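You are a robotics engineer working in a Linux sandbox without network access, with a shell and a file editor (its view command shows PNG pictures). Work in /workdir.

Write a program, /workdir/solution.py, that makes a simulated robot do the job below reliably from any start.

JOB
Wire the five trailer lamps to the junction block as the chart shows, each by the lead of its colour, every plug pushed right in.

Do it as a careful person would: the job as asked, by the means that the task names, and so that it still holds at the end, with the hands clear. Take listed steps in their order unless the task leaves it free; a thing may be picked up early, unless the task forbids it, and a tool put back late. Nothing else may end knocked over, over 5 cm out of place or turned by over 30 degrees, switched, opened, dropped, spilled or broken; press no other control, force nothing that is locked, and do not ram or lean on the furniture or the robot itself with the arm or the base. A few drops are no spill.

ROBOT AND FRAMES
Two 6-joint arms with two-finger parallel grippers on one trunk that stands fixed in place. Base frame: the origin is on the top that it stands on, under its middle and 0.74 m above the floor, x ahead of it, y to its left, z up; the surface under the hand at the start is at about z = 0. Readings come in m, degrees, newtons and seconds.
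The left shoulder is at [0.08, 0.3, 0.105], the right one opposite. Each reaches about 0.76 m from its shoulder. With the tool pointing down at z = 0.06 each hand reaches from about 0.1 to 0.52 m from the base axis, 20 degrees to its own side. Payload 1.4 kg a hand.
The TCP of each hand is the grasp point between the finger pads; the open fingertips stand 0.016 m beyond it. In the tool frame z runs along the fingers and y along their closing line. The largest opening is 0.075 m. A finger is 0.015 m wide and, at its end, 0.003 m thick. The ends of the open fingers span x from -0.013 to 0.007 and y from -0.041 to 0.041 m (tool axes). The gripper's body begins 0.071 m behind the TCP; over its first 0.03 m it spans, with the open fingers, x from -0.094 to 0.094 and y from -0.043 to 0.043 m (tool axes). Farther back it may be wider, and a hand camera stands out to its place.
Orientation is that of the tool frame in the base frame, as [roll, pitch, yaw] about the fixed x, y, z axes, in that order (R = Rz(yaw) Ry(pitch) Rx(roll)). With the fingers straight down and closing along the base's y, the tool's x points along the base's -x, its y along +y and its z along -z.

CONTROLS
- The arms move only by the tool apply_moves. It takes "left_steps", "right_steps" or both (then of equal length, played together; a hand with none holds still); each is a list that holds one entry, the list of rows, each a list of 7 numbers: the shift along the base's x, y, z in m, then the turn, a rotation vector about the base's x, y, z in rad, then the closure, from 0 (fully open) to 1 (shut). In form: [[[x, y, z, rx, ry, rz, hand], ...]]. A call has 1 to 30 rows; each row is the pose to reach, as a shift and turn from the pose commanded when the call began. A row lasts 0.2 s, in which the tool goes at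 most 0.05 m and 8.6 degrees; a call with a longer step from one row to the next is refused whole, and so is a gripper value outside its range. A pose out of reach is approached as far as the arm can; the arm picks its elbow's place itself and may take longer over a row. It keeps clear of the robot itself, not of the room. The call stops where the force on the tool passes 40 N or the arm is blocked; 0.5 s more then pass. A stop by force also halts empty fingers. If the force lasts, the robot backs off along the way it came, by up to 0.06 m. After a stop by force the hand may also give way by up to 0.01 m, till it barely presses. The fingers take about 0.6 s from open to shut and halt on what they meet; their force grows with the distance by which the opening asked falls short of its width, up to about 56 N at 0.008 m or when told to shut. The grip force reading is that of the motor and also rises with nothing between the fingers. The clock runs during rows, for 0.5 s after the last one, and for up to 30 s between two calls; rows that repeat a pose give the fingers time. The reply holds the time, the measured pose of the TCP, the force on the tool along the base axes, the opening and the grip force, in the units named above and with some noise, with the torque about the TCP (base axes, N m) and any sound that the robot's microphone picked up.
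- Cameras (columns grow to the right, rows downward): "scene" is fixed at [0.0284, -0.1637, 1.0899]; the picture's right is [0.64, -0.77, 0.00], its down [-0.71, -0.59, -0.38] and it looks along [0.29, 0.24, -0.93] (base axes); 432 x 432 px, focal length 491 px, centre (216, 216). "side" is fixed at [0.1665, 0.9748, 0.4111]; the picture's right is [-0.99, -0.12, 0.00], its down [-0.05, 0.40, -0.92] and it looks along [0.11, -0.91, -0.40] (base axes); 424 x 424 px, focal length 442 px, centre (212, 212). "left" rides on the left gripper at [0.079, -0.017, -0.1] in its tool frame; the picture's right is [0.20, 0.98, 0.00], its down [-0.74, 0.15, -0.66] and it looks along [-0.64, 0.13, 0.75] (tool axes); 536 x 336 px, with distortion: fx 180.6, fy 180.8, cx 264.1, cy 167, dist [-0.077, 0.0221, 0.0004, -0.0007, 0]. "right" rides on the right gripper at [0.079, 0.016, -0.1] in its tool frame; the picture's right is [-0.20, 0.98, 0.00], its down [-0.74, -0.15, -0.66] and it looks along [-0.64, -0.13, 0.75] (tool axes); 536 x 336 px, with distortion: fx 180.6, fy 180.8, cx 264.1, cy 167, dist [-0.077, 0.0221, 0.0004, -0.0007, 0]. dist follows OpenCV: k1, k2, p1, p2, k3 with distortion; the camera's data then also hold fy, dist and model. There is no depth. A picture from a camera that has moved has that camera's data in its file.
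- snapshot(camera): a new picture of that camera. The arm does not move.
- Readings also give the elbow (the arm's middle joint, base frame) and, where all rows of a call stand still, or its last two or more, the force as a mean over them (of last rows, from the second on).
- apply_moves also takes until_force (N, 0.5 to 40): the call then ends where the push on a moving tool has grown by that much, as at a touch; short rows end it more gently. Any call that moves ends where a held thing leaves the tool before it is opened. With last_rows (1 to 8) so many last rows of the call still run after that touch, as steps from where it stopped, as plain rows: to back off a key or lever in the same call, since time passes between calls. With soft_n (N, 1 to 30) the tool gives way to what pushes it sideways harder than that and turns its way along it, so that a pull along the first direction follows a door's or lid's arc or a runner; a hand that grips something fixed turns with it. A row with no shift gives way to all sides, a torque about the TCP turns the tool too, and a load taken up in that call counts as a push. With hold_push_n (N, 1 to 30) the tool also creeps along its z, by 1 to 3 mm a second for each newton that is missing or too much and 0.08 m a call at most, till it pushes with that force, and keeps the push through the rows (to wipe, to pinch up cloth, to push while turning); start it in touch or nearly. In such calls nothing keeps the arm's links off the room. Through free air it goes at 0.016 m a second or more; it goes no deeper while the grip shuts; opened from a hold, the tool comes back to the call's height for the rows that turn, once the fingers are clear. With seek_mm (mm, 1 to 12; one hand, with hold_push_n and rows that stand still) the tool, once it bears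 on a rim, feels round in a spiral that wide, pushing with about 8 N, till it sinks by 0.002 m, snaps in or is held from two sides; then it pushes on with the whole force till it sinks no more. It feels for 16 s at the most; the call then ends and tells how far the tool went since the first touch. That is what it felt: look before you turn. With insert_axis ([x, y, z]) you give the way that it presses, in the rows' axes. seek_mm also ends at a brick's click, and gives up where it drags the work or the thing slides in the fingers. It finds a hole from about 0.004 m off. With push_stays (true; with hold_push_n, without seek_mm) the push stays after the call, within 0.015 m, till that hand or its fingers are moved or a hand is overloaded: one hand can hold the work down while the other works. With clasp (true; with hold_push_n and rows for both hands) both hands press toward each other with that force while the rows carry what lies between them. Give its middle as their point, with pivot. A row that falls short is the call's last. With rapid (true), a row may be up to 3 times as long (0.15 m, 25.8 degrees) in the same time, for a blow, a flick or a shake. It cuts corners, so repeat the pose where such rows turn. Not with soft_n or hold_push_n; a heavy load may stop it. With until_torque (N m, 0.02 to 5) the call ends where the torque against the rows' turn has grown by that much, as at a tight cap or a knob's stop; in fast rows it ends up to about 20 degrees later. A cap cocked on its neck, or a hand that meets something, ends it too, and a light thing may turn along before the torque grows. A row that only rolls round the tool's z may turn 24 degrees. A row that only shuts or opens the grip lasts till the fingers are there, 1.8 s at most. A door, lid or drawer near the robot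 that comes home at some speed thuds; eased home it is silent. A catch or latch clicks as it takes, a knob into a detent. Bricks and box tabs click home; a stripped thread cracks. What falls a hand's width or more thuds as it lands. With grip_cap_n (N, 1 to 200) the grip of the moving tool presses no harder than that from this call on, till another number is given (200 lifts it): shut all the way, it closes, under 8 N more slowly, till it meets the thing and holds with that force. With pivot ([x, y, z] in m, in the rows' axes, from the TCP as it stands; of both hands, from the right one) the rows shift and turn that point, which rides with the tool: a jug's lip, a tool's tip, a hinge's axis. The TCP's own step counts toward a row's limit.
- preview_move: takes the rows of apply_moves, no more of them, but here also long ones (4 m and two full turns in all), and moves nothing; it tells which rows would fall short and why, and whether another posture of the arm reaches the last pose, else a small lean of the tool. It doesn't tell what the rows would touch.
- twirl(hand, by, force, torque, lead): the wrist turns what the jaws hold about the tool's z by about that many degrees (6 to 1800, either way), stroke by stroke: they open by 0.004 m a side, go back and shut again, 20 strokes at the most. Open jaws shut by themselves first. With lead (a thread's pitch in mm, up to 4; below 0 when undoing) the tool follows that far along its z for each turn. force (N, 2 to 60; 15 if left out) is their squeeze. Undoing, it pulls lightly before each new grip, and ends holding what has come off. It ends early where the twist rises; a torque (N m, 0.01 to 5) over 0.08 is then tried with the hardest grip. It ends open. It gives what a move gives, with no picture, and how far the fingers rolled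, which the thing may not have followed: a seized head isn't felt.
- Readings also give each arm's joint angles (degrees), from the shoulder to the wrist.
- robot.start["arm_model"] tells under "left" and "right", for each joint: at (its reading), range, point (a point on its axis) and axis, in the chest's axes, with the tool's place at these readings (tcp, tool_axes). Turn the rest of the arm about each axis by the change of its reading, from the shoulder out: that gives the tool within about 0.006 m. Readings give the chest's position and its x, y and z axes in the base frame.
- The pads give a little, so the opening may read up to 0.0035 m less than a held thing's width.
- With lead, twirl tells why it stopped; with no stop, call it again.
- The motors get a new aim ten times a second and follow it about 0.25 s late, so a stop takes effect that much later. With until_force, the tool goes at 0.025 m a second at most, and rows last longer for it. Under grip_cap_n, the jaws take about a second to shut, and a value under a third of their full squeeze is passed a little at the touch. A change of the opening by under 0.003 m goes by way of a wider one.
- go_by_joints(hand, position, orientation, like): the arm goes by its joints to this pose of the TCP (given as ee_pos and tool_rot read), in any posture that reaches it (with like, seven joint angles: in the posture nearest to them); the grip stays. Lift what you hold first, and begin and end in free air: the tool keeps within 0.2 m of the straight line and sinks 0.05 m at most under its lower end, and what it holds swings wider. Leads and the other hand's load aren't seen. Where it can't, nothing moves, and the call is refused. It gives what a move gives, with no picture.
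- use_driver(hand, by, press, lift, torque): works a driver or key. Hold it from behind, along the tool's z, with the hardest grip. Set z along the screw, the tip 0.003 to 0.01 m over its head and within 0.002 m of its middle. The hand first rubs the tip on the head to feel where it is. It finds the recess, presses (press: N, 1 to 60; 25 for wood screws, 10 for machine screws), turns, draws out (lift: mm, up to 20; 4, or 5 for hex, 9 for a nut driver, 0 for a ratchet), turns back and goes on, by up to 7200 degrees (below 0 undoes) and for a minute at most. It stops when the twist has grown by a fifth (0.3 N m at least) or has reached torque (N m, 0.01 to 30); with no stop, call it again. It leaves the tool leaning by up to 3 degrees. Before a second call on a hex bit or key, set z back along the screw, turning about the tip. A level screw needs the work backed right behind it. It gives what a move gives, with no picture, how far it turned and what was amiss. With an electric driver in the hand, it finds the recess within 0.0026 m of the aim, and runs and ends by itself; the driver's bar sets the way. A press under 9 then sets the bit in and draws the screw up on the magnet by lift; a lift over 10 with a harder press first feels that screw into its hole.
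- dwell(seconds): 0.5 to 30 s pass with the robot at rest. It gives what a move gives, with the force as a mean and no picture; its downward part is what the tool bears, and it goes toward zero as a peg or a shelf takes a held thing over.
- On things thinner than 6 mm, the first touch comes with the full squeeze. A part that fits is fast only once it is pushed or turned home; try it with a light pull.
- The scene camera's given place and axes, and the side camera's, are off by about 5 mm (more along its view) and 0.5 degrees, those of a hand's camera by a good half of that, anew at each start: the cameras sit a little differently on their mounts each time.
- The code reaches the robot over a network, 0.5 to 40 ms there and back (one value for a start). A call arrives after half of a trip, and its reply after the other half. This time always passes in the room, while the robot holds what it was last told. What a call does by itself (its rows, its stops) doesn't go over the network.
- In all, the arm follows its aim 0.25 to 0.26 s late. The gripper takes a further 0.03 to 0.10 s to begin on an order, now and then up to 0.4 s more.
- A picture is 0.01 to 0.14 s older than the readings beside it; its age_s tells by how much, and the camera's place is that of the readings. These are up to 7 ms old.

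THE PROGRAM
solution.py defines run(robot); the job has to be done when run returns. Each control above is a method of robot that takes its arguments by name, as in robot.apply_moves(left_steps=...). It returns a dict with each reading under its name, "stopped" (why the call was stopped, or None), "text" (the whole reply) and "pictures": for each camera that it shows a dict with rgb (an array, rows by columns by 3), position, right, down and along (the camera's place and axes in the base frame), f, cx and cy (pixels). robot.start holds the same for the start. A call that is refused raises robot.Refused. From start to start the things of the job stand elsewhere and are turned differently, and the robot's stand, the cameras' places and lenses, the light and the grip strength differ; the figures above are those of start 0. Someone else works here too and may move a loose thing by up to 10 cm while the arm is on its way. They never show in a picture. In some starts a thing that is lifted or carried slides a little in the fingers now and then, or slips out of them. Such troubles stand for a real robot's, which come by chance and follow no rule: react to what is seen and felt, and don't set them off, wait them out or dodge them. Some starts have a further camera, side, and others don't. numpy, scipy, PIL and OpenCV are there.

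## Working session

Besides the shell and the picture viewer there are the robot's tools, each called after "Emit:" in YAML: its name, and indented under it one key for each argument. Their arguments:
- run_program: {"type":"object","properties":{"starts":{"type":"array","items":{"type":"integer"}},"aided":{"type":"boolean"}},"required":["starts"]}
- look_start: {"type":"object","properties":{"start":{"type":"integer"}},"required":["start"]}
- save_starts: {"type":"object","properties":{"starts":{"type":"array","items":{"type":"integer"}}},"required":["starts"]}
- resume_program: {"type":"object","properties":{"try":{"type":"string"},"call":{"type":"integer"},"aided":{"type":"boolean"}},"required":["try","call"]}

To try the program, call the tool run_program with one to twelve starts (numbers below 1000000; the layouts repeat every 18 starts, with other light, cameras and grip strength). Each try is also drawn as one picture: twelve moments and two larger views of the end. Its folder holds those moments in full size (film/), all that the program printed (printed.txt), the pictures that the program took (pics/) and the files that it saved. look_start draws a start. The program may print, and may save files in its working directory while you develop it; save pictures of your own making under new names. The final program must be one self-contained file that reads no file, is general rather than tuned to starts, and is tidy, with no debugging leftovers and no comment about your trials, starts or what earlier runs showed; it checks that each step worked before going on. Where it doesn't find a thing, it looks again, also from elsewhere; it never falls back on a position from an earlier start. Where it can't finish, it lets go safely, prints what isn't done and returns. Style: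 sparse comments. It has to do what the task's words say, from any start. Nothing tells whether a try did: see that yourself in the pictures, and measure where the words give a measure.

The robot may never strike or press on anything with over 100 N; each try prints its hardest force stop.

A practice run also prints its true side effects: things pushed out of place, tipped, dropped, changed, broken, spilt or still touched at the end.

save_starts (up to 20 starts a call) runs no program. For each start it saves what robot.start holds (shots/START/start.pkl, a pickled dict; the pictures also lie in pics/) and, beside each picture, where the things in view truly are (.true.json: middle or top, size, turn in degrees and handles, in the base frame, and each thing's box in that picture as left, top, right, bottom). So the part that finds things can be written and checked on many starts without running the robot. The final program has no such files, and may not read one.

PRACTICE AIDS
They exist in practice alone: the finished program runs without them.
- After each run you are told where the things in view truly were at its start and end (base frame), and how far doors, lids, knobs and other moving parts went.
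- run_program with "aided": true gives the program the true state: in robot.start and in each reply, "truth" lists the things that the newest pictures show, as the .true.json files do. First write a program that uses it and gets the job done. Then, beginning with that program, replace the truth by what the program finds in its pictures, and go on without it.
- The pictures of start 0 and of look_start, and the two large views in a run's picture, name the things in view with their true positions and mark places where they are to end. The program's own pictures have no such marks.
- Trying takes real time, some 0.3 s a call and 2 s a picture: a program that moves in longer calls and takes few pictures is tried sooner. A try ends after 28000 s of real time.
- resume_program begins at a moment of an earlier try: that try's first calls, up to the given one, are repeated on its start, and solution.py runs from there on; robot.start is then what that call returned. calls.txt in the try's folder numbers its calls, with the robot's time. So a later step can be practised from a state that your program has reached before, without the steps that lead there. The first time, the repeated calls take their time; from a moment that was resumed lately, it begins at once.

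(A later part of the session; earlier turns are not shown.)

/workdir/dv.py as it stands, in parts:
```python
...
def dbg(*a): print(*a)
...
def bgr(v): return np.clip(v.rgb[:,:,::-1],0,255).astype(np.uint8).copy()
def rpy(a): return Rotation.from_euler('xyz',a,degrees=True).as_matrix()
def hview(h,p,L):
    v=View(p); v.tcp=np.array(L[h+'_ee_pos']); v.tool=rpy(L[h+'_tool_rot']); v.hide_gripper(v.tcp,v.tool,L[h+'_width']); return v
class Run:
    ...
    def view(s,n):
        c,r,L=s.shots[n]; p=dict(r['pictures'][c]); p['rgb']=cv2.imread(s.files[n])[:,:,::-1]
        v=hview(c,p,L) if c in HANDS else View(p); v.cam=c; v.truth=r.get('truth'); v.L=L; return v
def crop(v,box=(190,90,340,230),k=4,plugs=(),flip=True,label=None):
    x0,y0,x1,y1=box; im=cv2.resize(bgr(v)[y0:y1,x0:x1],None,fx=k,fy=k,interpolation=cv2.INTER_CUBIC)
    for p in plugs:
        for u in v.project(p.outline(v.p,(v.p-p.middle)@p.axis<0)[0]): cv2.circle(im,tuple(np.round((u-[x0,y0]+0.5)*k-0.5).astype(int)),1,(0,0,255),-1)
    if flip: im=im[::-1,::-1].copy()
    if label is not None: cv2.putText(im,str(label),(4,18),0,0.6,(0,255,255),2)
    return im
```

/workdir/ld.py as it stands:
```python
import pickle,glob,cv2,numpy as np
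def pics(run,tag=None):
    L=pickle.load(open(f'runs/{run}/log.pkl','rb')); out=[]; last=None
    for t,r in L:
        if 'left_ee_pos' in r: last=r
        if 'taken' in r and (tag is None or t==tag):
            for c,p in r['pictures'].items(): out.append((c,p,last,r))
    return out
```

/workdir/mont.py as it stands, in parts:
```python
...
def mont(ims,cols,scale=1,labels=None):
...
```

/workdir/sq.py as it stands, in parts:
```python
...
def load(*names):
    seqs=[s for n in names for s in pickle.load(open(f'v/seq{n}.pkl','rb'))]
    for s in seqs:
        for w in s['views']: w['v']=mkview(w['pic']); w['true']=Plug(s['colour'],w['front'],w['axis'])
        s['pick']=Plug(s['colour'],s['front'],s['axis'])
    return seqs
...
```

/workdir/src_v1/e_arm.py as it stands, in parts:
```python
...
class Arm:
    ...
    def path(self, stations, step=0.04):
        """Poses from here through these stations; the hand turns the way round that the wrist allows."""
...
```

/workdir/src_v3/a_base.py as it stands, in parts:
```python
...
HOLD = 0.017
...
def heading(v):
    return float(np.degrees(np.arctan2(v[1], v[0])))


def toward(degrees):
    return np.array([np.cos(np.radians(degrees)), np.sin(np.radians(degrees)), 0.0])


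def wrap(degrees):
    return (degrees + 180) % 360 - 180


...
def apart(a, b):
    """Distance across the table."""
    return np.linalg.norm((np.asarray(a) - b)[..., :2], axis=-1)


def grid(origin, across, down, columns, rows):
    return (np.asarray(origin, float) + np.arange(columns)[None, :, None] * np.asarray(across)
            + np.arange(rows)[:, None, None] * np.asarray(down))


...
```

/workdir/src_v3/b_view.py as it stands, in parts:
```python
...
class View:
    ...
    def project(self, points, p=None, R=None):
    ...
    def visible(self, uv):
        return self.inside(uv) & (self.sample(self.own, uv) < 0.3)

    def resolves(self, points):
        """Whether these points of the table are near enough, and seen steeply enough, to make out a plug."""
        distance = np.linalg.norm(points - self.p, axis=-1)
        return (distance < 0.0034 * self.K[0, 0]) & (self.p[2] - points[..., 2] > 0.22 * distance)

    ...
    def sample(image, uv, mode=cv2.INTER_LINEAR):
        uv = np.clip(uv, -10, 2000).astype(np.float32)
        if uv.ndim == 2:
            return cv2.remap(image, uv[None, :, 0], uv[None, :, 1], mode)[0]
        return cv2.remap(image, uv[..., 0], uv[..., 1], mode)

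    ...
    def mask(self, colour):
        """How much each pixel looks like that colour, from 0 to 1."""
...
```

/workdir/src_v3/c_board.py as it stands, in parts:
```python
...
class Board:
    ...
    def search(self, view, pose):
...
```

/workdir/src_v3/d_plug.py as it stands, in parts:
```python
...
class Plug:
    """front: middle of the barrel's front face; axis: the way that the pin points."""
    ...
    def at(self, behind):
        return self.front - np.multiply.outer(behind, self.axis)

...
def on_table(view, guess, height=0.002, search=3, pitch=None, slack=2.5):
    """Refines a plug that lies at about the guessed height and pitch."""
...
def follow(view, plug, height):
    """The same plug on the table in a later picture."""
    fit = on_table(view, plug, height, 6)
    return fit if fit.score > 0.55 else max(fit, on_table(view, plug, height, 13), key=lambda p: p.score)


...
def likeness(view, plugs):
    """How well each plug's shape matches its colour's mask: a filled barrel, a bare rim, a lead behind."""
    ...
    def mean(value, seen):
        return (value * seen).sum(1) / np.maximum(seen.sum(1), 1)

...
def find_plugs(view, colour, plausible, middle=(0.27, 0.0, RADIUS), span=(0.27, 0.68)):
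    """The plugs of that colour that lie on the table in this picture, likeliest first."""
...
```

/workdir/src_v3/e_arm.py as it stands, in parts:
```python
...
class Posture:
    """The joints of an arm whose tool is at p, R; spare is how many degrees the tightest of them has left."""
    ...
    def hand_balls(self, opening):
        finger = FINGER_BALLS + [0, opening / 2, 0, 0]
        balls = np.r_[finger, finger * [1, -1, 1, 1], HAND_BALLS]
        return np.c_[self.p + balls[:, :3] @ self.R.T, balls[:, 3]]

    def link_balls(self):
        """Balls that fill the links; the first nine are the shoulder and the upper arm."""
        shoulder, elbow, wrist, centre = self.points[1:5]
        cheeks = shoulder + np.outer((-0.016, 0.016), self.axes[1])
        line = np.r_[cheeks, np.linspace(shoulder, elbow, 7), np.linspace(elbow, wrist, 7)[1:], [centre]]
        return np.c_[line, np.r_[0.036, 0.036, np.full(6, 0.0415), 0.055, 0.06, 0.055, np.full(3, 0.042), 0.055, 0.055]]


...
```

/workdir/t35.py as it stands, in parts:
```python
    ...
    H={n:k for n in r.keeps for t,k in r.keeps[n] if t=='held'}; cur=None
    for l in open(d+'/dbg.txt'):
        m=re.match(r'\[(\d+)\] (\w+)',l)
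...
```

```bash
cd /workdir; cat mont.py; cat > t37.py <<'E'
from dv import *
cases=[(1,452,'green'),(3,60,'green'),(3,69,'blue'),(3,78,'yellow'),(3,555,'yellow'),(7,197,'white'),(8,133,'yellow'),(10,443,'yellow')]
ims=[]
for s,n,c in cases:
    R=Run(f'008_start{s}')
    v=R.view(n); k=[r for a,r in R.keeps[n-2] if a=='plug'][0]
    p=Plug(c,k['front'],k['axis'])
    im=crop(v,(170,60,360,260),2,[p],label=f'{s}:{n}')
    pt=p.at(HOLD); step=0.002; span=(0.03,0.03)
    points = grid(np.subtract(pt, [*span, 0]), step * Y, step * X, 30,30)
    uv=v.project(points); mask=v.sample(v.mask(c),uv)*v.visible(uv)
    blob = cv2.GaussianBlur(mask, (0, 0), 2.2) - 0.7 * cv2.GaussianBlur(mask, (0, 0), 8)
    print(s,n,blob.max(),v.resolves(points).mean(),[(q.score) for q in find_plugs(v,c,lambda *a:True,pt,span)], likeness(v,[p]), follow(v,p,0.004).score)
    ims.append(im)
cv2.imwrite('v/a.png',np.vstack([np.hstack(ims[:4]),np.hstack(ims[4:])]))
E
python3 t37.py
```

```text
import cv2,numpy as np,sys
def mont(ims,cols,scale=1,labels=None):
    out=[]
    for i,im in enumerate(ims):
        im=cv2.resize(im,None,fx=scale,fy=scale,interpolation=cv2.INTER_CUBIC) if scale!=1 else im.copy()
        if labels: cv2.putText(im,str(labels[i]),(4,16),0,0.55,(0,255,255),2)
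        out.append(im)
    h=max(i.shape[0] for i in out);w=max(i.shape[1] for i in out)
    rows=(len(out)+cols-1)//cols
    M=np.zeros((rows*h,cols*w,3),np.uint8)
    for i,im in enumerate(out):
        M[(i//cols)*h:(i//cols)*h+im.shape[0],(i%cols)*w:(i%cols)*w+im.shape[1]]=im
    return M
1 452 0.67868316 1.0 [0.5194914307540809] [0.33] 0.9642857142857143
3 60 0.6888072 1.0 [0.5379190068978529] [-0.16] 0.9285714285714286
3 69 0.6795407 1.0 [0.6225606803540831] [0.39] 0.8891427176339286
3 78 0.6931744 1.0 [0.9615384615384616] [0.71] 0.9285714285714286
3 555 0.6824457 1.0 [0.9996819732710719] [0.68] 1.0
7 197 0.4801637 1.0 [] [0.1] 0.8270492553710938
8 133 0.68858826 1.0 [0.5887745638637241] [0.3] 0.8928571428571429
10 443 0.68229884 1.0 [0.5601125586867812] [-0.09] 1.0
```

View /workdir/v/a.png

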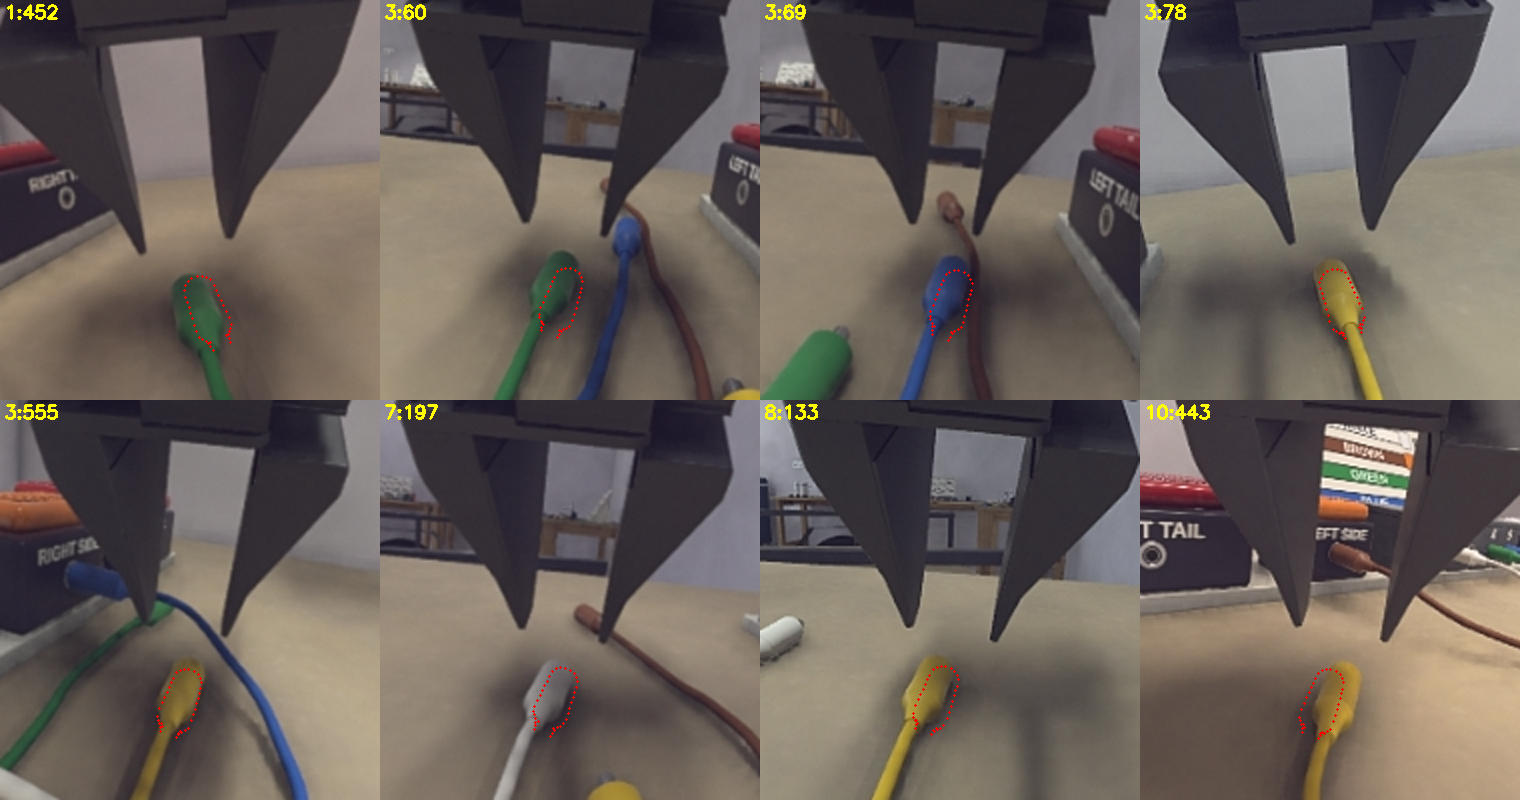

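```bash
cd /workdir; cat > t38.py <<'E'
from dv import *
import re,sys
cases=[(2,694),(3,656),(3,867),(3,1179),(3,1193),(5,967),(8,472),(8,668),(8,747),(8,914),(10,529),(11,26),(14,130),(14,348),(14,355),(17,400)]
ims=[]
RR={}
for s,n in cases:
    R=RR.get(s) or Run(f'008_start{s}'); RR[s]=R
    G=[l for l in open(R.dir+'/dbg.txt') if 'GRASP' in l and int(l[1:l.index(']')])<n][-1]
    m=re.search(r'GRASP (\w+) (\w+) behind \S+ \[\s*(\S+)\s+(\S+)\s+(\S+)\s*\] (\S+)',G); c=m[1]; pt=np.array([float(m[3]),float(m[4]),6.5])/1e3; ax=toward(float(m[6]))
    v=R.view(n); p=Plug(c,pt+HOLD*ax,ax)
    im=crop(v,(150,20,380,250),2,[p],label=f'{s}:{n} {c}')
    T=[(np.round(np.array(t['centre'])*1e3),t['tilt']) for t in v.truth if t['name']==c+' plug']
    print(s,n,c,pt*1e3,heading(ax),[(np.round(q.middle*1e3),round(heading(q.axis)),round(q.score,2)) for q in find_plugs(v,c,lambda *a:True,pt,(0.05,0.05))],T)
    ims.append(im)
cv2.imwrite('v/a.png',mont(ims,4,0.85))
E
python3 t38.py
```

```text
2 694 yellow [340.6 111.7   6.5] 57.564 [(array([331., 123.,   6.]), -135, 0.43)] [(array([342., 118.,   7.]), 90), (array([416., 180.,  34.]), 91)]
3 656 yellow [354.8 -91.8   6.5] -75.709 [] [(array([416., 410.,  34.]), 90), (array([ 344., -113.,    7.]), 90)]
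3 867 green [ 343.5 -186.1    6.5] 76.308 [] [(array([314.,  71.,   7.]), 90), (array([ 322., -277.,    7.]), 90)]
3 1179 green [ 281.2 -248.4    6.5] -20.538 [(array([ 291., -250.,    7.]), 161, 0.49), (array([ 270., -207.,    6.]), 129, 0.28)] [(array([ 281., -254.,    7.]), 90), (array([ 416., -330.,   34.]), 90)]
3 1193 green [ 286.  -273.5    6.5] -28.565 [(array([ 294., -253.,    6.]), 161, 0.38)] [(array([ 281., -254.,    7.]), 90), (array([ 416., -330.,   34.]), 90)]
5 967 white [ 402.6 -124.8    6.5] 123.06 [] [(array([415.,  40.,  33.]), 92), (array([ 338., -231.,    8.]), 82)]
8 472 white [228.8  57.1   6.5] -144.743 [] [(array([316.,  90.,  35.]), 88)]
8 668 white [183.8 -33.6   6.5] -114.056 [] [(array([316.,  90.,  35.]), 89)]
8 747 white [ 170.2 -170.4    6.5] -125.336 [] [(array([316.,  90.,  34.]), 89), (array([-28.,  43.,   7.]), 90)]
8 914 white [246.4  52.3   6.5] -135.339 [] [(array([315.,  90.,  33.]), 93), (array([-30.,  43.,   7.]), 90)]
10 529 brown [345.9 179.2   6.5] -82.908 [] [(array([415., 334.,  34.]), 90), (array([412.,  59.,   7.]), 90)]
11 26 white [399.  174.1   6.5] 33.871 [] [(array([318., 367.,   7.]), 90), (array([ 220., -227.,    7.]), 90)]
14 130 blue [248.7 230.8   6.5] 94.111 [(array([247., 281.,  14.]), 91, 0.82)] [(array([253., 244.,   7.]), 90), (array([ 334., -351.,    7.]), 90)]
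14 348 green [169.2  87.1   6.5] 105.326 [(array([166., 123.,  13.]), 108, 1.0)] [(array([175.,  95.,   7.]), 89), (array([ 416., -380.,   33.]), 92)]
14 355 blue [248.8 223.    6.5] 89.345 [(array([240., 260.,   9.]), -97, 0.37)] [(array([246., 229.,   7.]), 90), (array([ 415., -255.,   33.]), 94)]
17 400 white [ 207.7 -230.8    6.5] -74.303 [(array([ 198., -301.,    6.]), 102, 0.41)] [(array([415.,  40.,  35.]), 88), (array([ 205., -233.,    7.]), 90)]
```

View /workdir/v/a.png

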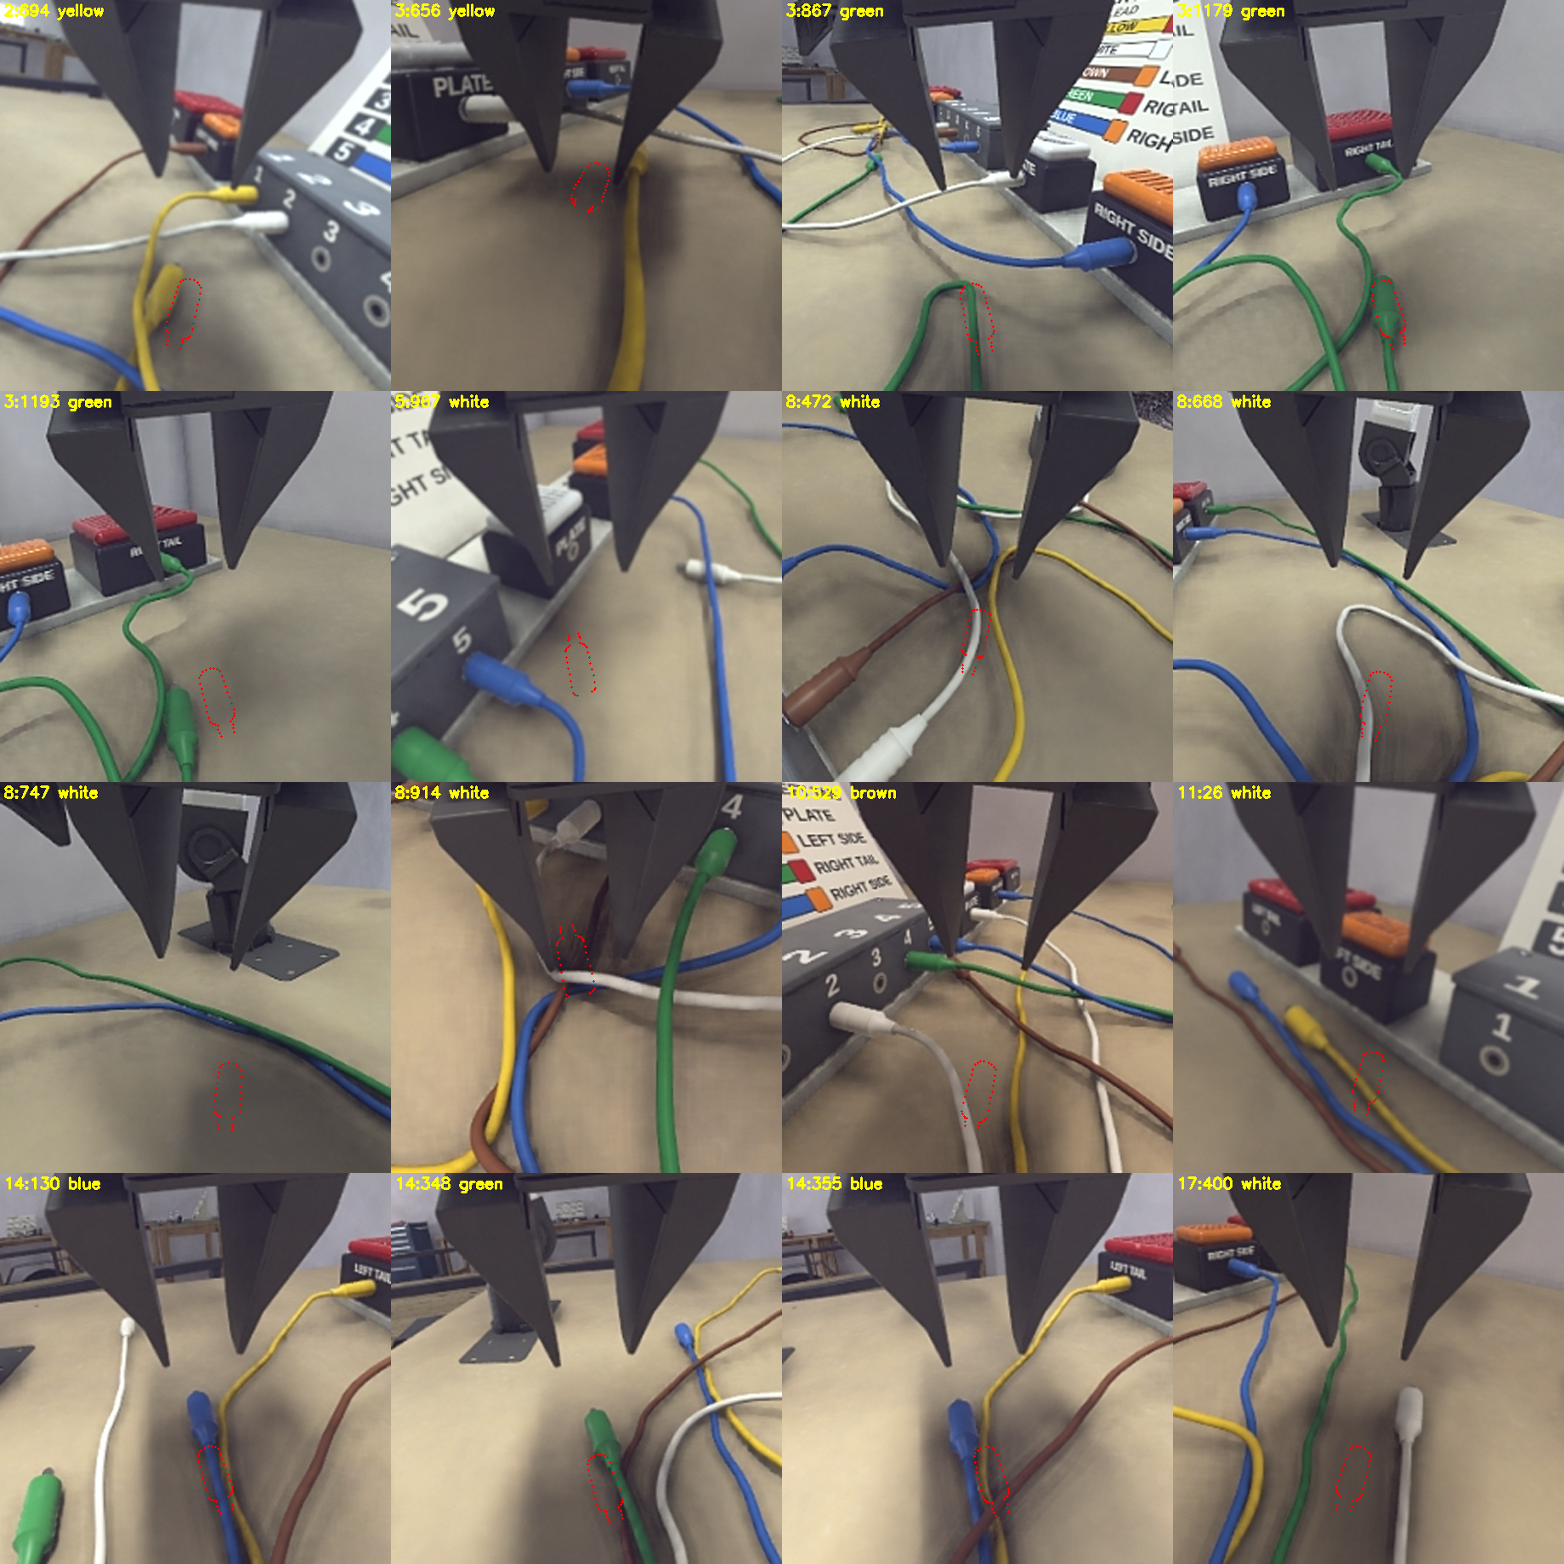

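```bash
cd /workdir; cat > t39.py <<'E'
from dv import *
import re,sys
out=[]
for d in sorted(glob.glob('runs/008_start*')):
    R=Run(os.path.basename(d))
    lines=open(R.dir+'/dbg.txt').read().split('\n')
    for i,l in enumerate(lines):
        if 'GRASP' not in l: continue
        m=re.search(r'\[(\d+)\] GRASP (\w+) (\w+) behind (\S+) \[\s*(\S+)\s+(\S+)\s+(\S+)\s*\] (\S+)',l)
        if m[4]!='0.017': continue
        n0=int(m[1]); c=m[2]; pt=np.array([float(m[5]),float(m[6]),6.5])/1e3; h=float(m[8])
        shots=[n for n in sorted(R.shots) if n>n0][:2]
        if R.shots[shots[0]][0]!=m[3] or shots[0]>n0+4: continue
        v=R.view(shots[0]); T=[t for t in v.truth if t['name']==c+' plug']
        t=min(T,key=lambda t:np.linalg.norm(np.array(t['centre'])-pt)) if T else None
        two=R.shots[shots[1]][0]==m[3] and shots[1]==shots[0]+2
        def pack(n):
            cam,r,L=R.shots[n]; p=dict(r['pictures'][cam]); p['rgb']=cv2.imread(R.files[n])[:,:,::-1]; return cam,p,{k:L[k] for k in L if k.startswith(cam)}
        out.append(dict(run=os.path.basename(d),n=shots[0],c=c,pt=pt,h=h,t=t,a=pack(shots[0]),b=pack(shots[1]) if two else None,direct='array' not in l))
pickle.dump(out,open('v/looks008.pkl','wb')); print(len(out)); print(out[0]['t'])
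E
python3 t39.py
```

```text
259
{'name': 'brown plug', 'centre': [0.363, -0.167, 0.007], 'size': [0.013, 0.013, 0.048], 'yaw': -3.0, 'tilt': 90, 'foot_top_z': [0.0, 0.013]}
```

```bash
cd /workdir; cat > t40.py <<'E'
from dv import *
import time,sys
L=pickle.load(open('v/looks008.pkl','rb'))
def seek(view, expected, reach, scales=(1,0.82,1.18)):
    found=[]
    for scale in scales:
        middle=view.p+scale*(expected.middle-view.p)
        found+=find_plugs(view,expected.colour,lambda *_:True,middle,(reach*scale,)*2)
    return found
out=[]
t0=time.time()
for k,e in enumerate(L):
    v=hview(*e['a']); ax=toward(e['h']); ex=Plug(e['c'],e['pt']+HOLD*ax,ax)
    F=seek(v,ex,0.075)
    rows=[]
    for p in F:
        q=on_table(v,p,0.01,pitch=0)
        rows.append((p.front,p.axis,p.score,q.front,q.axis,q.score,float(likeness(v,[q])[0])))
    out.append(rows)
print(time.time()-t0)
pickle.dump(out,open('v/seek008.pkl','wb'))
E
python3 t40.py
```

```text
166.6780173778534
```

```bash
cd /workdir; cat > t41.py <<'E'
from dv import *
L=pickle.load(open('v/looks008.pkl','rb')); S=pickle.load(open('v/seek008.pkl','rb'))
for e,rows in zip(L,S):
    t=e['t']; real=t is not None and apart(np.array(t['centre']),e['pt'])<0.035 and t['centre'][2]<0.02
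    ax=toward(e['h'])
    same=[r for r in rows if r[1]@ax>0.6]; oth=[r for r in rows if r[1]@ax<=0.6]
    bs=max(same,key=lambda r:r[2]) if same else None; bo=max(oth,key=lambda r:r[2]) if oth else None
    f=lambda r:'   -   ' if r is None else '%.2f/%.2f/%.2f d%3.0f z%3.0f h%4.0f'%(r[2],r[5],r[6],apart(r[3]-HOLD*r[4],e['pt'])*1e3,(r[3]-HOLD*r[4])[2]*1e3,wrap(heading(r[4])-e['h']))
    if not real or bs is None or bs[2]<0.7 or (bo is not None and bo[2]>bs[2]-0.2):
        print(e['run'][9:],e['n'],e['c'][:2],'REAL' if real else 'phan','dyaw %4.0f'%(wrap(t['yaw']-90-e['h']) if t else 0),'same',f(bs),'| other',f(bo))
E
python3 t41.py
```

```text
10 529 br phan dyaw -141 same    -    | other    -   
11 26 wh phan dyaw -133 same    -    | other    -   
17 500 ye REAL dyaw  -77 same 0.44/0.27/0.45 d 11 z 10 h  17 | other 0.46/0.46/0.66 d 12 z -0 h-177
17 627 wh REAL dyaw -180 same 0.68/0.87/0.71 d 11 z  8 h   0 | other    -   
17 671 ye REAL dyaw   -7 same 0.59/0.73/0.69 d 11 z -5 h  12 | other 0.30/0.27/0.61 d 76 z-60 h-156
2 330 wh REAL dyaw  -93 same 0.62/0.93/0.66 d 34 z  0 h   2 | other    -   
2 685 ye REAL dyaw  178 same 0.68/1.00/0.66 d 24 z -1 h  -2 | other 0.32/0.32/0.38 d 25 z 22 h 161
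2 694 ye REAL dyaw  178 same 0.65/0.99/0.67 d 23 z -1 h  -2 | other 0.28/0.38/0.34 d 27 z 21 h 158
3 256 wh REAL dyaw  170 same 0.66/0.83/0.73 d 32 z  8 h  -2 | other    -   
3 619 gr REAL dyaw -169 same    -    | other 0.91/0.84/1.00 d 22 z -1 h-178
3 656 ye REAL dyaw -177 same 0.30/0.26/0.29 d 72 z -5 h  -2 | other    -   
3 697 ye REAL dyaw -176 same 0.59/0.88/0.63 d  8 z  9 h  -3 | other 0.37/0.33/0.51 d  2 z  0 h 163
3 704 gr phan dyaw -175 same 0.30/0.30/-0.03 d 30 z -7 h  -2 | other 0.64/0.37/0.57 d 33 z -8 h 174
3 713 gr REAL dyaw -172 same 0.56/0.82/0.61 d 30 z  5 h  -5 | other    -   
3 867 gr phan dyaw    9 same    -    | other    -   
3 1179 gr REAL dyaw  175 same    -    | other 0.59/0.45/0.82 d  6 z 20 h-177
3 1186 gr REAL dyaw  176 same 0.65/0.80/0.74 d 21 z  6 h  -4 | other 0.46/0.50/0.54 d 14 z 19 h-176
3 1193 gr REAL dyaw -177 same 0.57/0.88/0.73 d 21 z -1 h   0 | other 0.56/0.32/0.83 d 30 z 24 h-168
3 1234 gr REAL dyaw -177 same 0.57/0.88/0.75 d 21 z -1 h   1 | other 0.47/0.50/0.57 d 23 z 10 h-170
5 887 wh REAL dyaw  -90 same 0.57/0.48/0.77 d 23 z -3 h  -0 | other 0.32/0.28/0.51 d 35 z-38 h-138
5 967 wh phan dyaw  139 same    -    | other    -   
5 974 wh REAL dyaw  -89 same 0.68/0.75/0.79 d 18 z  3 h  -2 | other    -   
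8 472 wh phan dyaw -105 same 0.39/0.56/0.52 d 67 z-38 h -47 | other 0.64/0.73/0.62 d 80 z 30 h 149
8 668 wh phan dyaw -130 same    -    | other    -   
8 747 wh phan dyaw  -72 same    -    | other    -   
8 790 wh phan dyaw -126 same    -    | other    -   
8 832 wh phan dyaw -124 same    -    | other    -   
8 873 wh phan dyaw  -74 same 0.30/0.54/0.27 d 95 z-16 h  -9 | other    -   
8 914 wh phan dyaw   37 same    -    | other 0.28/0.32/0.49 d102 z-39 h  65
8 922 wh phan dyaw  125 same    -    | other    -   
8 965 wh phan dyaw  -73 same    -    | other    -   
```

```bash
cd /workdir; for s in 1 10 17; do echo == $s; grep -E "GRASP|HOME|MISS|NOT IN|LOST|CROWDED|UNREACH|BAD|SLIPPED|DROPPED|SCAN|NO ROUTE|DETOUR|HOOKED|REFUSED|passed|blocked| pop" runs/008_start$s/dbg.txt | sed -E 's/behind 0.017 //; s/flip 0 lean 35 //; s/entry [-0-9]+ cost/c/; s/array//' | cut -c1-170 | grep -v MISS; done
```

```text
== 1
[24] GRASP brown left [ 378.1 -152.5 6.5] -95.288 roll 0 -> 3 c 0.000
[50] HOME 3 brown 0.001 true (416 100 34) tilt 91
[55] GRASP blue left [338.5 377. 6.5] 88.113 roll 0 -> 5 c 0.000
[82] HOME 5 blue 0.000 true (416 20 34) tilt 90
[87] GRASP brown left [356.3 474.9 6.5] 98.797 roll 0 -> left side c 0.000
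[115] HOME left side brown 0.001 true (416 285 34) tilt 90
[120] GRASP yellow right [ 393.1 -304.4 6.5] -92.078 roll 9 -> 1 c 1.394
[150] HOME 1 yellow 0.001 true (416 180 34) tilt 90
[155] GRASP white left [198.5 351.4 6.5] 91.146 roll 0 -> 2 c 0.000
[181] HOME 2 white 0.001 true (416 140 34) tilt 91
[186] GRASP blue left [ 290.5 -168.6 6.5] -109.634 roll 0 -> right side c 0.933
[220] HOME right side blue 0.000 true (416 -205 34) tilt 90
[225] GRASP yellow left behind 0.245 [318.6 245.2 2.3] 54.092 flip 0 lean 5 roll 0 -> (([200. , 160. , 2.3]), 51.85374527076661) c 7.336
[254] GRASP yellow left [347. 309.4 6.5] 37.315 roll 0 -> left tail c 0.206
[258] CROWDED
[263] GRASP white left [ 166.3 -264.5 6.5] -79.907 roll -9 -> plate c 0.300
[304] HOME plate white 0.002 true (415 -85 35) tilt 88
[309] GRASP green left [130.5 405.9 6.5] 89.764 roll 17 -> 4 c 1.032
[311] UNREACHABLE False
[316] GRASP yellow left behind 0.065 [308. 276. 2.3] 46.087 flip 0 lean 5 roll 0 -> (([240. , 420. , 2.3]), -44.87440215658461) c 3.741
[330]  mv l 18 [-21.9 123.9 -16.2] [ -0.2 -0.5 -80.8] -> t429.8 [273.1 386.8 45.1] F [ 0.1 -0.1 1.3] w2.2 pop
[357] GRASP brown left [299.8 360. 6.5] -54.489 roll 0 -> left side c 0.000
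[383] HOME left side brown 0.001 true (416 285 34) tilt 91
[388] GRASP yellow left [313.3 414.4 6.5] 52.728 roll 0 -> left tail c 0.000
[419] HOME left tail yellow 0.001 true (416 410 34) tilt 90
[424] GRASP green right [ 260.8 -163.7 6.5] -86.685 flip 180 lean 5 roll 0 -> (([ 320. , -240. , 6.5]), -59.99999999999999) c 1.049
[448] GRASP green right [ 319.6 -243.7 6.5] -61.664 roll 0 -> right tail c 0.000
[452] LOST
[457] GRASP green right [ 320.9 -243.7 6.5] -62.547 roll 0 -> right tail c 2.000
[461] LOST
[466] GRASP green right behind 0.065 [ 303.2 -198.7 2.3] -63.118 flip 180 lean 5 roll 0 -> (([ 180. , -180. , 2.3]), -24.398878280345635) c 3.181
[493] SCAN
[527] GRASP green right [ 209.8 -239.6 6.5] -47.693 roll 0 -> right tail c 0.000
[531] LOST
[536] GRASP green right [ 210. -233.6 6.5] -48.754 roll 0 -> right tail c 2.000
[575] HOME right tail green 0.001 true (415 -330 34) tilt 91
[580] GRASP green right [158.4 157. 6.5] 95.824 roll 0 -> 4 c 0.000
[607] HOME 4 green 0.001 true (415 60 33) tilt 93
== 10
[24] GRASP white left [287.5 526. 6.5] 81.834 roll 0 -> 2 c 0.000
[54] HOME 2 white 0.000 true (415 190 35) tilt 88
[59] GRASP brown left [366. 446.4 6.5] 52.345 roll 0 -> left side c 0.000
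[86] HOME left side brown 0.002 true (415 335 34) tilt 91
[91] GRASP blue left [204. 456.9 6.5] 96.595 roll 0 -> 5 c 0.000
[118] HOME 5 blue 0.000 true (416 70 34) tilt 89
[123] GRASP green left [231.6 362.5 6.5] 82.807 roll 0 -> 4 c 0.000
[151] HOME 4 green 0.000 true (416 110 34) tilt 89
[156] GRASP brown left [ 407.7 -116.8 6.5] -95.923 roll 17 -> 3 c 1.784
[167] BAD WIDTH 0.100
[174] GRASP white left [ 230.6 -148.1 6.5] -62.171 roll 0 -> plate c 0.000
[253] NOT IN
[266] GRASP white right [307.4 -38.1 6.5] 12.806 roll 0 -> plate c 0.000
[361] NOT IN
[375] GRASP white right [241.6 -4.6 6.5] 33.851 roll 0 -> plate c 0.800
[404] HOME plate white 0.001 true (415 -35 33) tilt 94
[409] GRASP yellow left behind 0.065 [395.5 284.7 2.3] 84.341 flip 180 lean 10 roll 14 -> (([280. , 460. , 2.3]), -46.45044616980016) c 6.202
[439] GRASP yellow left [319.9 422.6 6.5] -46.371 roll 0 -> left tail c 0.000
[443] LOST
[448] GRASP brown left behind 0.284 [308.5 104.9 2.3] -62.333 flip 0 lean 5 roll 0 -> (([240. , 360. , 2.3]), -69.64817934952735) c 8.099
[450] LOST
[455] GRASP blue right [ 279.2 -118.9 6.5] -41.298 roll 0 -> right side c 0.000
[485] HOME right side blue 0.001 true (415 -155 33) tilt 94
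[490] GRASP yellow left [319. 422.4 6.5] -46.307 roll 0 -> left tail c 2.000
[494] LOST
[499] GRASP brown left behind 0.325 [294.7 139.9 2.3] -73.358 flip 0 lean 5 roll 0 -> (([280. , 300. , 2.3]), -71.76827151189626) c 10.408
[527] GRASP brown left [345.9 179.2 6.5] -82.908 roll 9 -> 3 c 0.482
[529] LOST
[534] GRASP yellow left [348.3 450. 6.5] -38.972 roll 0 -> left tail c 0.000
[538] LOST
[543] SCAN
[561]  mv r 11 [-11.3 -53.5 -10.7] [ 3.4 7.5 -50. ] -> t696.5 [ 185.4 -434. 149.6] F [-0.2 11.3 2.6] w49.9 stopped in row 11 (right hand): the arm was blocked (forearm on
[574] GRASP yellow left [341.7 476.6 6.5] -22.861 roll 0 -> left tail c 0.000
[603] HOME left tail yellow 0.001 true (416 460 34) tilt 91
[608] GRASP yellow left [355.3 -14.5 6.5] -83.545 roll 0 -> 1 c 0.761
[623]  mv l 17 [ 6.9 219.9 -5.9] [ 0.9 3.3 81.3] -> t784.7 [361.7 225.9 61.6] F [-0.3 -0.7 2.2] w12.3 pop
[642] HOME 1 yellow 0.001 true (415 230 35) tilt 89
[661] GRASP white left [254.9 396.9 6.5] 82.821 roll 0 -> plate c 0.800
[729] NOT IN
[743] GRASP white left [188. 378.4 6.5] 97.473 roll 0 -> plate c 1.696
[775] HOME plate white 0.000 true (416 -35 35) tilt 88
[780] GRASP brown left behind 0.265 [309.5 204.2 2.3] -12.589 flip 0 lean 5 roll 0 -> (([220. , 420. , 2.3]), -61.860084406015815) c 8.031
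[782] LOST
[787] GRASP green right [ 149. -160.  6.5] -83.027 flip 180 lean 5 roll 0 -> (([ 240. , -180. , 6.5]), -40.0) c 1.240
[813] GRASP green right [ 245.6 -181.5 6.5] -47.633 roll 0 -> right tail c 0.000
[843] HOME right tail green 0.001 true (416 -280 33) tilt 92
[848] GRASP brown left behind 0.284 [288.7 209.1 2.3] -64.994 flip 0 lean 5 roll 0 -> (([240. , 380. , 2.3]), -61.682843396167144) c 10.145
[850] LOST
[855] GRASP brown left behind 0.304 [288.3 229.1 2.3] -92.232 flip 0 lean 5 roll 0 -> (([260. , 400. , 2.3]), -65.57737366023302) c 10.704
[867] BAD WIDTH 0.000
[875] GRASP brown left behind 0.265 [327.7 236.3 2.3] -36.155 flip 0 lean 20 roll 0 -> (([220. , 420. , 2.3]), -61.87248653352769) c 9.143
[877] LOST
[882] GRASP brown left behind 0.325 [314.7 290.2 2.3] -119.509 flip 180 lean 5 roll 0 -> (([320. , 440. , 2.3]), -75.37360282477657) c 11.244
[896]  mv l 13 [ 8.3 90.7 -14.9] [ 0.1 0.2 44.1] -> t1110.9 [331.2 395.9 45.9] F [0.3 0.2 1.8] w2.6 pop
[923] SCAN
[941]  mv r 11 [-11.1 -53.3 -10.4] [ 3.9 7.3 -49.9] -> t1171.7 [ 185.8 -433.3 149.8] F [-1. 7.6 4.2] w50.0 stopped in row 10 (right hand): the arm was blocked (forearm on
[954] GRASP brown left [408.2 415.6 6.5] -23.476 roll 17 -> left side c 0.612
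[963] BAD WIDTH 0.000
[970] GRASP brown left [412.9 419.5 6.5] -21.420 roll 17 -> left side c 3.110
[1008] HOME left side brown 0.000 true (416 335 34) tilt 90
[1013] GRASP brown left behind 0.284 [327.6 272.4 2.3] -45.661 flip 0 lean 5 roll 0 -> (([240. , 380. , 2.3]), -62.60615390741059) c 10.293
[1040] GRASP brown left [385.4 138.8 6.5] -57.404 roll 0 -> 3 c 1.269
[1094] NOT IN
[1106] GRASP brown left [185.5 120.7 6.5] -143.197 roll 0 -> 3 c 1.159
[1158] NOT IN
[1170] GRASP brown left [188.5 48. 6.5] -105.825 roll 0 -> 3 c 1.600
[1198] HOME 3 brown 0.002 true (415 150 33) tilt 94
== 17
[24] GRASP blue right [ 304. -340.6 6.5] -82.980 roll 0 -> right side c 0.000
[119] NOT IN
[134] GRASP blue right [247.3 140.6 6.5] 94.914 roll 0 -> 5 c 0.000
[162] HOME 5 blue 0.001 true (416 -80 35) tilt 88
[167] GRASP blue right [ 272.1 -484.7 6.5] -100.378 roll 0 -> right side c 0.800
[195] HOME right side blue 0.001 true (415 -305 33) tilt 93
[200] GRASP white left [166.1 361.9 6.5] 95.250 roll 9 -> 2 c 0.300
[209]  mv l 3 [0.9 9.7 0. ] [ 0.9 -0.4 0.4] -> t256.1 [160.2 374.3 22.9] F [ 1.8 -2.6 17.3] w23.0 stopped in row 2 (left hand): the force on the tool passed its limit at 
[261] NOT IN
[273] GRASP white right [272.5 216.3 6.5] -4.711 roll 17 -> 2 c 0.567
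[322] HOME 2 white 0.000 true (415 40 35) tilt 87
[327] GRASP yellow right [ 316.8 -460.9 6.5] -90.331 roll 0 -> 1 c 0.000
[357] HOME 1 yellow 0.001 true (414 80 35) tilt 86
[362] GRASP green right [ 213.6 -369.8 6.5] -83.242 roll 0 -> right tail c 0.109
[393] HOME right tail green 0.002 true (415 -430 33) tilt 94
[398] GRASP white left [ 207.7 -230.8 6.5] -74.303 roll 0 -> plate c 0.891
[400] LOST
[405] GRASP brown left [380.5 211.6 6.5] 93.449 flip 0 lean 5 roll 0 -> (([320. , 240. , 6.5]), 59.99999999999999) c 1.104
[430] GRASP brown left [323.9 250.7 6.5] 79.603 roll 0 -> left side c 0.241
[458] HOME left side brown 0.001 true (416 185 35) tilt 88
[463] GRASP white left [ 206.8 -232.  6.5] -70.046 roll 0 -> plate c 2.891
[465] LOST
[470] GRASP brown right behind 0.124 [ 368. -202.8 2.3] -89.962 flip 180 lean 5 roll 0 -> (([180. , 140. , 2.3]), -65.9639294330293) c 4.097
[498] GRASP yellow left [330.2 47.1 6.5] 34.631 roll 0 -> left tail c 0.000
[502] CROWDED
[507] GRASP yellow left behind 0.065 [303.6 6.9 2.3] 64.834 flip 180 lean 5 roll 0 -> (([320. , 280. , 2.3]), -87.03896849354797) c 4.196
[518] BAD WIDTH 0.100
[526] SCAN
[560] GRASP green right [161. 67.5 6.5] 101.973 roll 0 -> 4 c 0.000
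[587] HOME 4 green 0.001 true (416 -40 34) tilt 89
[592] GRASP brown left [221.2 13. 6.5] -85.033 roll 0 -> 3 c 0.000
[620] HOME 3 brown -0.000 true (415 0 35) tilt 87
[625] GRASP white right [ 205.7 -234.8 6.5] -62.089 roll -9 -> plate c 2.341
[664] HOME plate white 0.002 true (415 -185 35) tilt 87
[669] GRASP yellow right [323.4 54.2 6.5] 39.415 flip 0 lean 20 roll 0 -> (([280. , 160. , 6.5]), 40.0) c 4.730
[680]  mv r 10 [-45. 116.6 -14.9] [ -1.6 1.8 -10.1] -> t847.8 [280.1 153.4 42.2] F [ 6.2 5.3 -8. ] w12.4 pop
[707] GRASP yellow left [271.1 166.6 6.5] 38.618 roll 0 -> left tail c 0.000
[807] NOT IN
[815]  mv l 14 [-107.9 170.8 80.9] [-12.2 32.7 -39.1] -> t998.4 [200.7 400.5 150.5] F [ 0.1 -0.2 -0.5] w30.2 pop
[833] GRASP brown left [408.7 106.2 6.5] 43.866 roll -17 -> 3 c 2.051
[871] HOME 3 brown 0.001 true (414 1 35) tilt 88
[876] GRASP yellow left [325. 248.3 6.5] 28.917 roll 0 -> left tail c 0.800
[905] HOME left tail yellow 0.001 true (416 310 34) tilt 90
[910] GRASP brown left [186.3 369.5 6.5] 157.399 flip 180 lean 5 roll 0 -> (([260. , 420. , 6.5]), 100.0) c 1.352
[935] GRASP brown left [257. 401.1 6.5] 126.845 flip 0 lean 5 roll 0 -> (([320. , 420. , 6.5]), 80.0) c 1.256
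[961] GRASP brown left [330.4 391.2 6.5] 116.693 roll 0 -> left side c 2.034
[991] HOME left side brown 0.001 true (415 185 35) tilt 88
```

```bash
cd /workdir; python3 - <<'E'
from dv import *
R=Run('008_start10')
for n in (561,941): print(R.calls[n][2]['stopped']); print([ (k,R.calls[n][2][k]) for k in R.calls[n][2] if k.startswith('right')])
R=Run('008_start17'); print(R.calls[209][2]['stopped'])
E
grep -E "^\[(5[5-6][0-9])\]" runs/008_start10/dbg.txt | cut -c1-200 | head -30;  grep -E "^\[(20[0-9]|21[0-4])\]" runs/008_start17/dbg.txt | cut -c1-200; cat runs/008_start10/printed.txt | tail
```

```text
stopped in row 11 (right hand): the arm was blocked (forearm on something outside); the commanded pose is now the measured one
[('right_ee_pos', [0.1854, -0.434, 0.1496]), ('right_tool_rot', [179.7, -7.2, 133.8]), ('right_ft_force', [-0.2, 11.3, 2.6]), ('right_mean force', [9.24, 29.79, 2.6]), ('right_ft_torque', [0.13, 0.1, -0.02]), ('right_width', 0.0499), ('right_finger_force', 0.1), ('right_joint angles', [-46.9, -3.2, 0.0, 103.8, 86.6, 89.8, -0.7]), ('right_elbow', [0.0639, -0.3053, 0.3689]), ("right joints allow a turn about the tool's z of", [90.0, -90.0])]
stopped in row 10 (right hand): the arm was blocked (forearm on something outside); the commanded pose is now the measured one
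[('right_ee_pos', [0.1858, -0.4333, 0.1498]), ('right_tool_rot', [179.3, -7.3, 134.1]), ('right_ft_force', [-1.0, 7.6, 4.2]), ('right_ft_torque', [0.13, 0.12, 0.02]), ('right_width', 0.05), ('right_finger_force', 0.1), ('right_joint angles', [-46.9, -3.2, 0.0, 103.7, 86.7, 89.5, -1.0]), ('right_elbow', [0.0646, -0.3061, 0.3675]), ("right joints allow a turn about the tool's z of", [100.0, -100.0])]
stopped in row 2 (left hand): the force on the tool passed its limit at 53 N (the readings are from after the stop); the commanded pose is now the measured one
[551] travel left 8
[552]  mv l 9 [ -84.2 -103.9 0. ] [ -0. -0. -40.] -> t687.3 [168. 143.9 140.3] F [ 1.1 -1.7 1. ] w50.1 
[555] travel left 5
[556]  mv l 6 [ 17.8 -116.3 0. ] [ -0. 0. -10.] -> t689.5 [185.6 26.4 139.5] F [-0.7 2.8 -1.9] w50.1 
[559] travel left 14
[560]  mv l 15 [ 13.2 371.9 10. ] [-4.5 -7.1 64.9] -> t693.8 [199.3 399.2 150. ] F [1.5 1.8 1.7] w30.0 
[560] travel right 10
[561]  mv r 11 [-11.3 -53.5 -10.7] [ 3.4 7.5 -50. ] -> t696.5 [ 185.4 -434. 149.6] F [-0.2 11.3 2.6] w49.9 stopped in row 11 (right hand): the arm was blocked (forearm on something o 
[561] travel right 11
[562]  mv r 12 [ 67.8 185.8 -9.6] [-0.9 -2.1 61.2] -> t699.5 [ 253.7 -252.3 136.8] F [-1.2 -0.2 -0.6] w49.9 
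[565] travel right 8
[566]  mv r 9 [-84.2 103.9 0. ] [ 0. -0. 40.] -> t702.5 [ 170.6 -148.7 136.7] F [1.1 1.2 0.4] w49.9 
[569] travel right 5
[200] plugs ye(317,-458|-91|0.90) ye(325,134|92|0.89) wh(166,363|95|0.87) wh(210,-231|-87|0.82) br(381,212|92|0.97) gr(214,-371|-84|0.91) gr(157,226|94|0.80)
[200] options wh>2:2.3 ye>1:2.3 gr>4:2.5 gr>right tail:2.5 br>left side:2.6 ye>left tail(relay):3.0
[200] GRASP white left behind 0.017 [166.1 361.9 6.5] 95.250 flip 0 lean 35 roll 9 -> 2 entry 0 cost 0.300
[200] travel left 17
[201]  mv l 18 [-28.6 -42.3 -54.3] [ 32.7 -17.1 89.7] -> t250.9 [171.3 356.8 95.6] F [1.7 0.4 0.1] w30.0 
[202] refind [167.7 372.2 3.8] 91.326 pitch 1.586 0.960 0.938 true (164 369 7) tilt 90
[202] room [25. 25.]
[203]  mv l 3 [ -2.6 8.6 -45.5] [ 1.8 0.2 -3.8] -> t252.3 [169.3 365.7 50.2] F [ 2.2 -2.7 1.4] w23.0 
[204] refind [163.6 370.9 7.4] 91.452 pitch 1.198 0.825 0.856 true (164 369 7) tilt 90
[204] room [25. 25.]
[205]  mv l 2 [ -4.7 -1.6 -12.5] [-0.5 0.1 -0. ] -> t253.4 [163.9 364.6 37.5] F [-0.3 -1.5 -1.5] w23.0 
[206] down 0 along 12.426 up -21.445 pitch 3.557 0.686 true (164 369 7) tilt 90
[207]  mv l 5 [ -3.5 12.5 -21.4] [-0.2 0.1 -0.1] -> t255.1 [158.5 373.8 20.2] F [ 2.1 -10.8 30.1] w22.8 
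[208] down 1 along 9.716 up -6.056 pitch 5.137 0.811 true (164 369 7) tilt 90
[209]  mv l 3 [0.9 9.7 0. ] [ 0.9 -0.4 0.4] -> t256.1 [160.2 374.3 22.9] F [ 1.8 -2.6 17.3] w23.0 stopped in row 2 (left hand): the force on the tool passed its limit at 53 
[210] down 2 along 7.460 up -6.206 pitch 7.009 0.699 true (164 369 7) tilt 90
[211]  mv l 3 [0.5 7.4 0. ] [ 1.8 -0.1 0.5] -> t257.3 [160.2 375.7 22.4] F [ 2.7 -8.7 20.5] w23.0 
[212] down 3 along 7.469 up -6.234 pitch 7.196 0.746 true (164 369 7) tilt 90
[213]  mv l 3 [ 0. 0. -1.8] [0. 0. 0.] -> t258.5 [162.3 376.5 20.8] F [ 1.2 -6.7 20.7] w12.7 
[214]  mv l 5 [ 1.6 -17.9 45. ] [-0. 0. 0.] -> t260.0 [160.9 363.8 63.2] F [-1.8 0.1 -2.6] w12.7 
[214] held [ 6.5 0. -7.4] lean 27.190
[214] travel left 20
All ten plugs are in.
```

```bash
cd /workdir; python3 - <<'E'
from dv import *
R=Run('008_start10')
r=R.calls[561][2]
P=Posture('right',np.array(r['right_ee_pos']),rpy(r['right_tool_rot']))
print(P.link_balls()[6:]*1e3); print((P.hand_balls(0.05)[-5:]*1e3))
k=[r for n in R.keeps for a,r in R.keeps[n] if a=='board'][0]; print(k['origin'],k['yaw'])
ims=[bgr(R.view(n)) for n in sorted(R.shots) if 545<n<566]
print([(n,R.shots[n][0]) for n in sorted(R.shots) if 545<n<566])
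cv2.imwrite('v/a.png',mont(ims,3))
print([t for t in R.L[0][3]['truth'] if 'plug' not in t['name']])
E
```

```text
[[  67.04 -307.53  280.73   41.5 ]
 [  65.39 -305.76  324.67   41.5 ]
 [  63.74 -303.99  368.6    55.  ]
 [  92.4  -334.65  370.9    60.  ]
 [ 121.07 -365.3   373.2    55.  ]
 [ 149.74 -395.96  375.49   42.  ]
 [ 178.41 -426.61  377.79   42.  ]
 [ 207.07 -457.27  380.09   42.  ]
 [ 235.74 -487.92  382.39   55.  ]
 [ 229.4  -481.14  308.97   55.  ]]
[[ 230.63 -481.85  232.     42.  ]
 [ 196.3  -446.05  238.26   35.  ]
 [ 163.63 -412.13  264.37   20.  ]
 [ 135.91 -383.2   266.41   27.  ]
 [ 228.06 -479.62  292.9    42.  ]]
[0.43 0.15 0.  ] -0.14150902832545578
[(546, 'side'), (547, 'left'), (549, 'scene'), (550, 'side'), (551, 'left'), (553, 'scene'), (554, 'side'), (555, 'left'), (557, 'scene'), (558, 'side'), (559, 'left'), (563, 'scene'), (564, 'side'), (565, 'right')]
[{'name': 'yellow lead', 'centre': [0.368, 0.045, 0.003], 'corners': [[0.394, 0.318, 0.007], [0.394, 0.318, 0.007], [0.352, -0.231, 0.007], [0.352, -0.231, 0.007]], 'top_z': 0.007}, {'name': 'white lead', 'centre': [0.246, 0.229, 0.004], 'corners': [[0.282, 0.504, 0.007], [0.282, 0.504, 0.007], [0.221, -0.047, 0.007], [0.221, -0.047, 0.007]], 'top_z': 0.007}, {'name': 'brown lead', 'centre': [0.353, 0.172, 0.004], 'corners': [[0.406, -0.086, 0.007], [0.351, 0.429, 0.007], [0.351, 0.429, 0.007], [0.406, -0.086, 0.007]], 'top_z': 0.007}, {'name': 'green lead', 'centre': [0.188, 0.073, 0.003], 'corners': [[0.221, 0.348, 0.007], [0.221, 0.348, 0.007], [0.155, -0.202, 0.007], [0.155, -0.202, 0.007]], 'top_z': 0.008}, {'name': 'blue lead', 'centre': [0.251, 0.165, 0.003], 'corners': [[0.281, -0.108, 0.007], [0.205, 0.436, 0.007], [0.205, 0.436, 0.007], [0.281, -0.108, 0.007]], 'top_z': 0.007}]
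```

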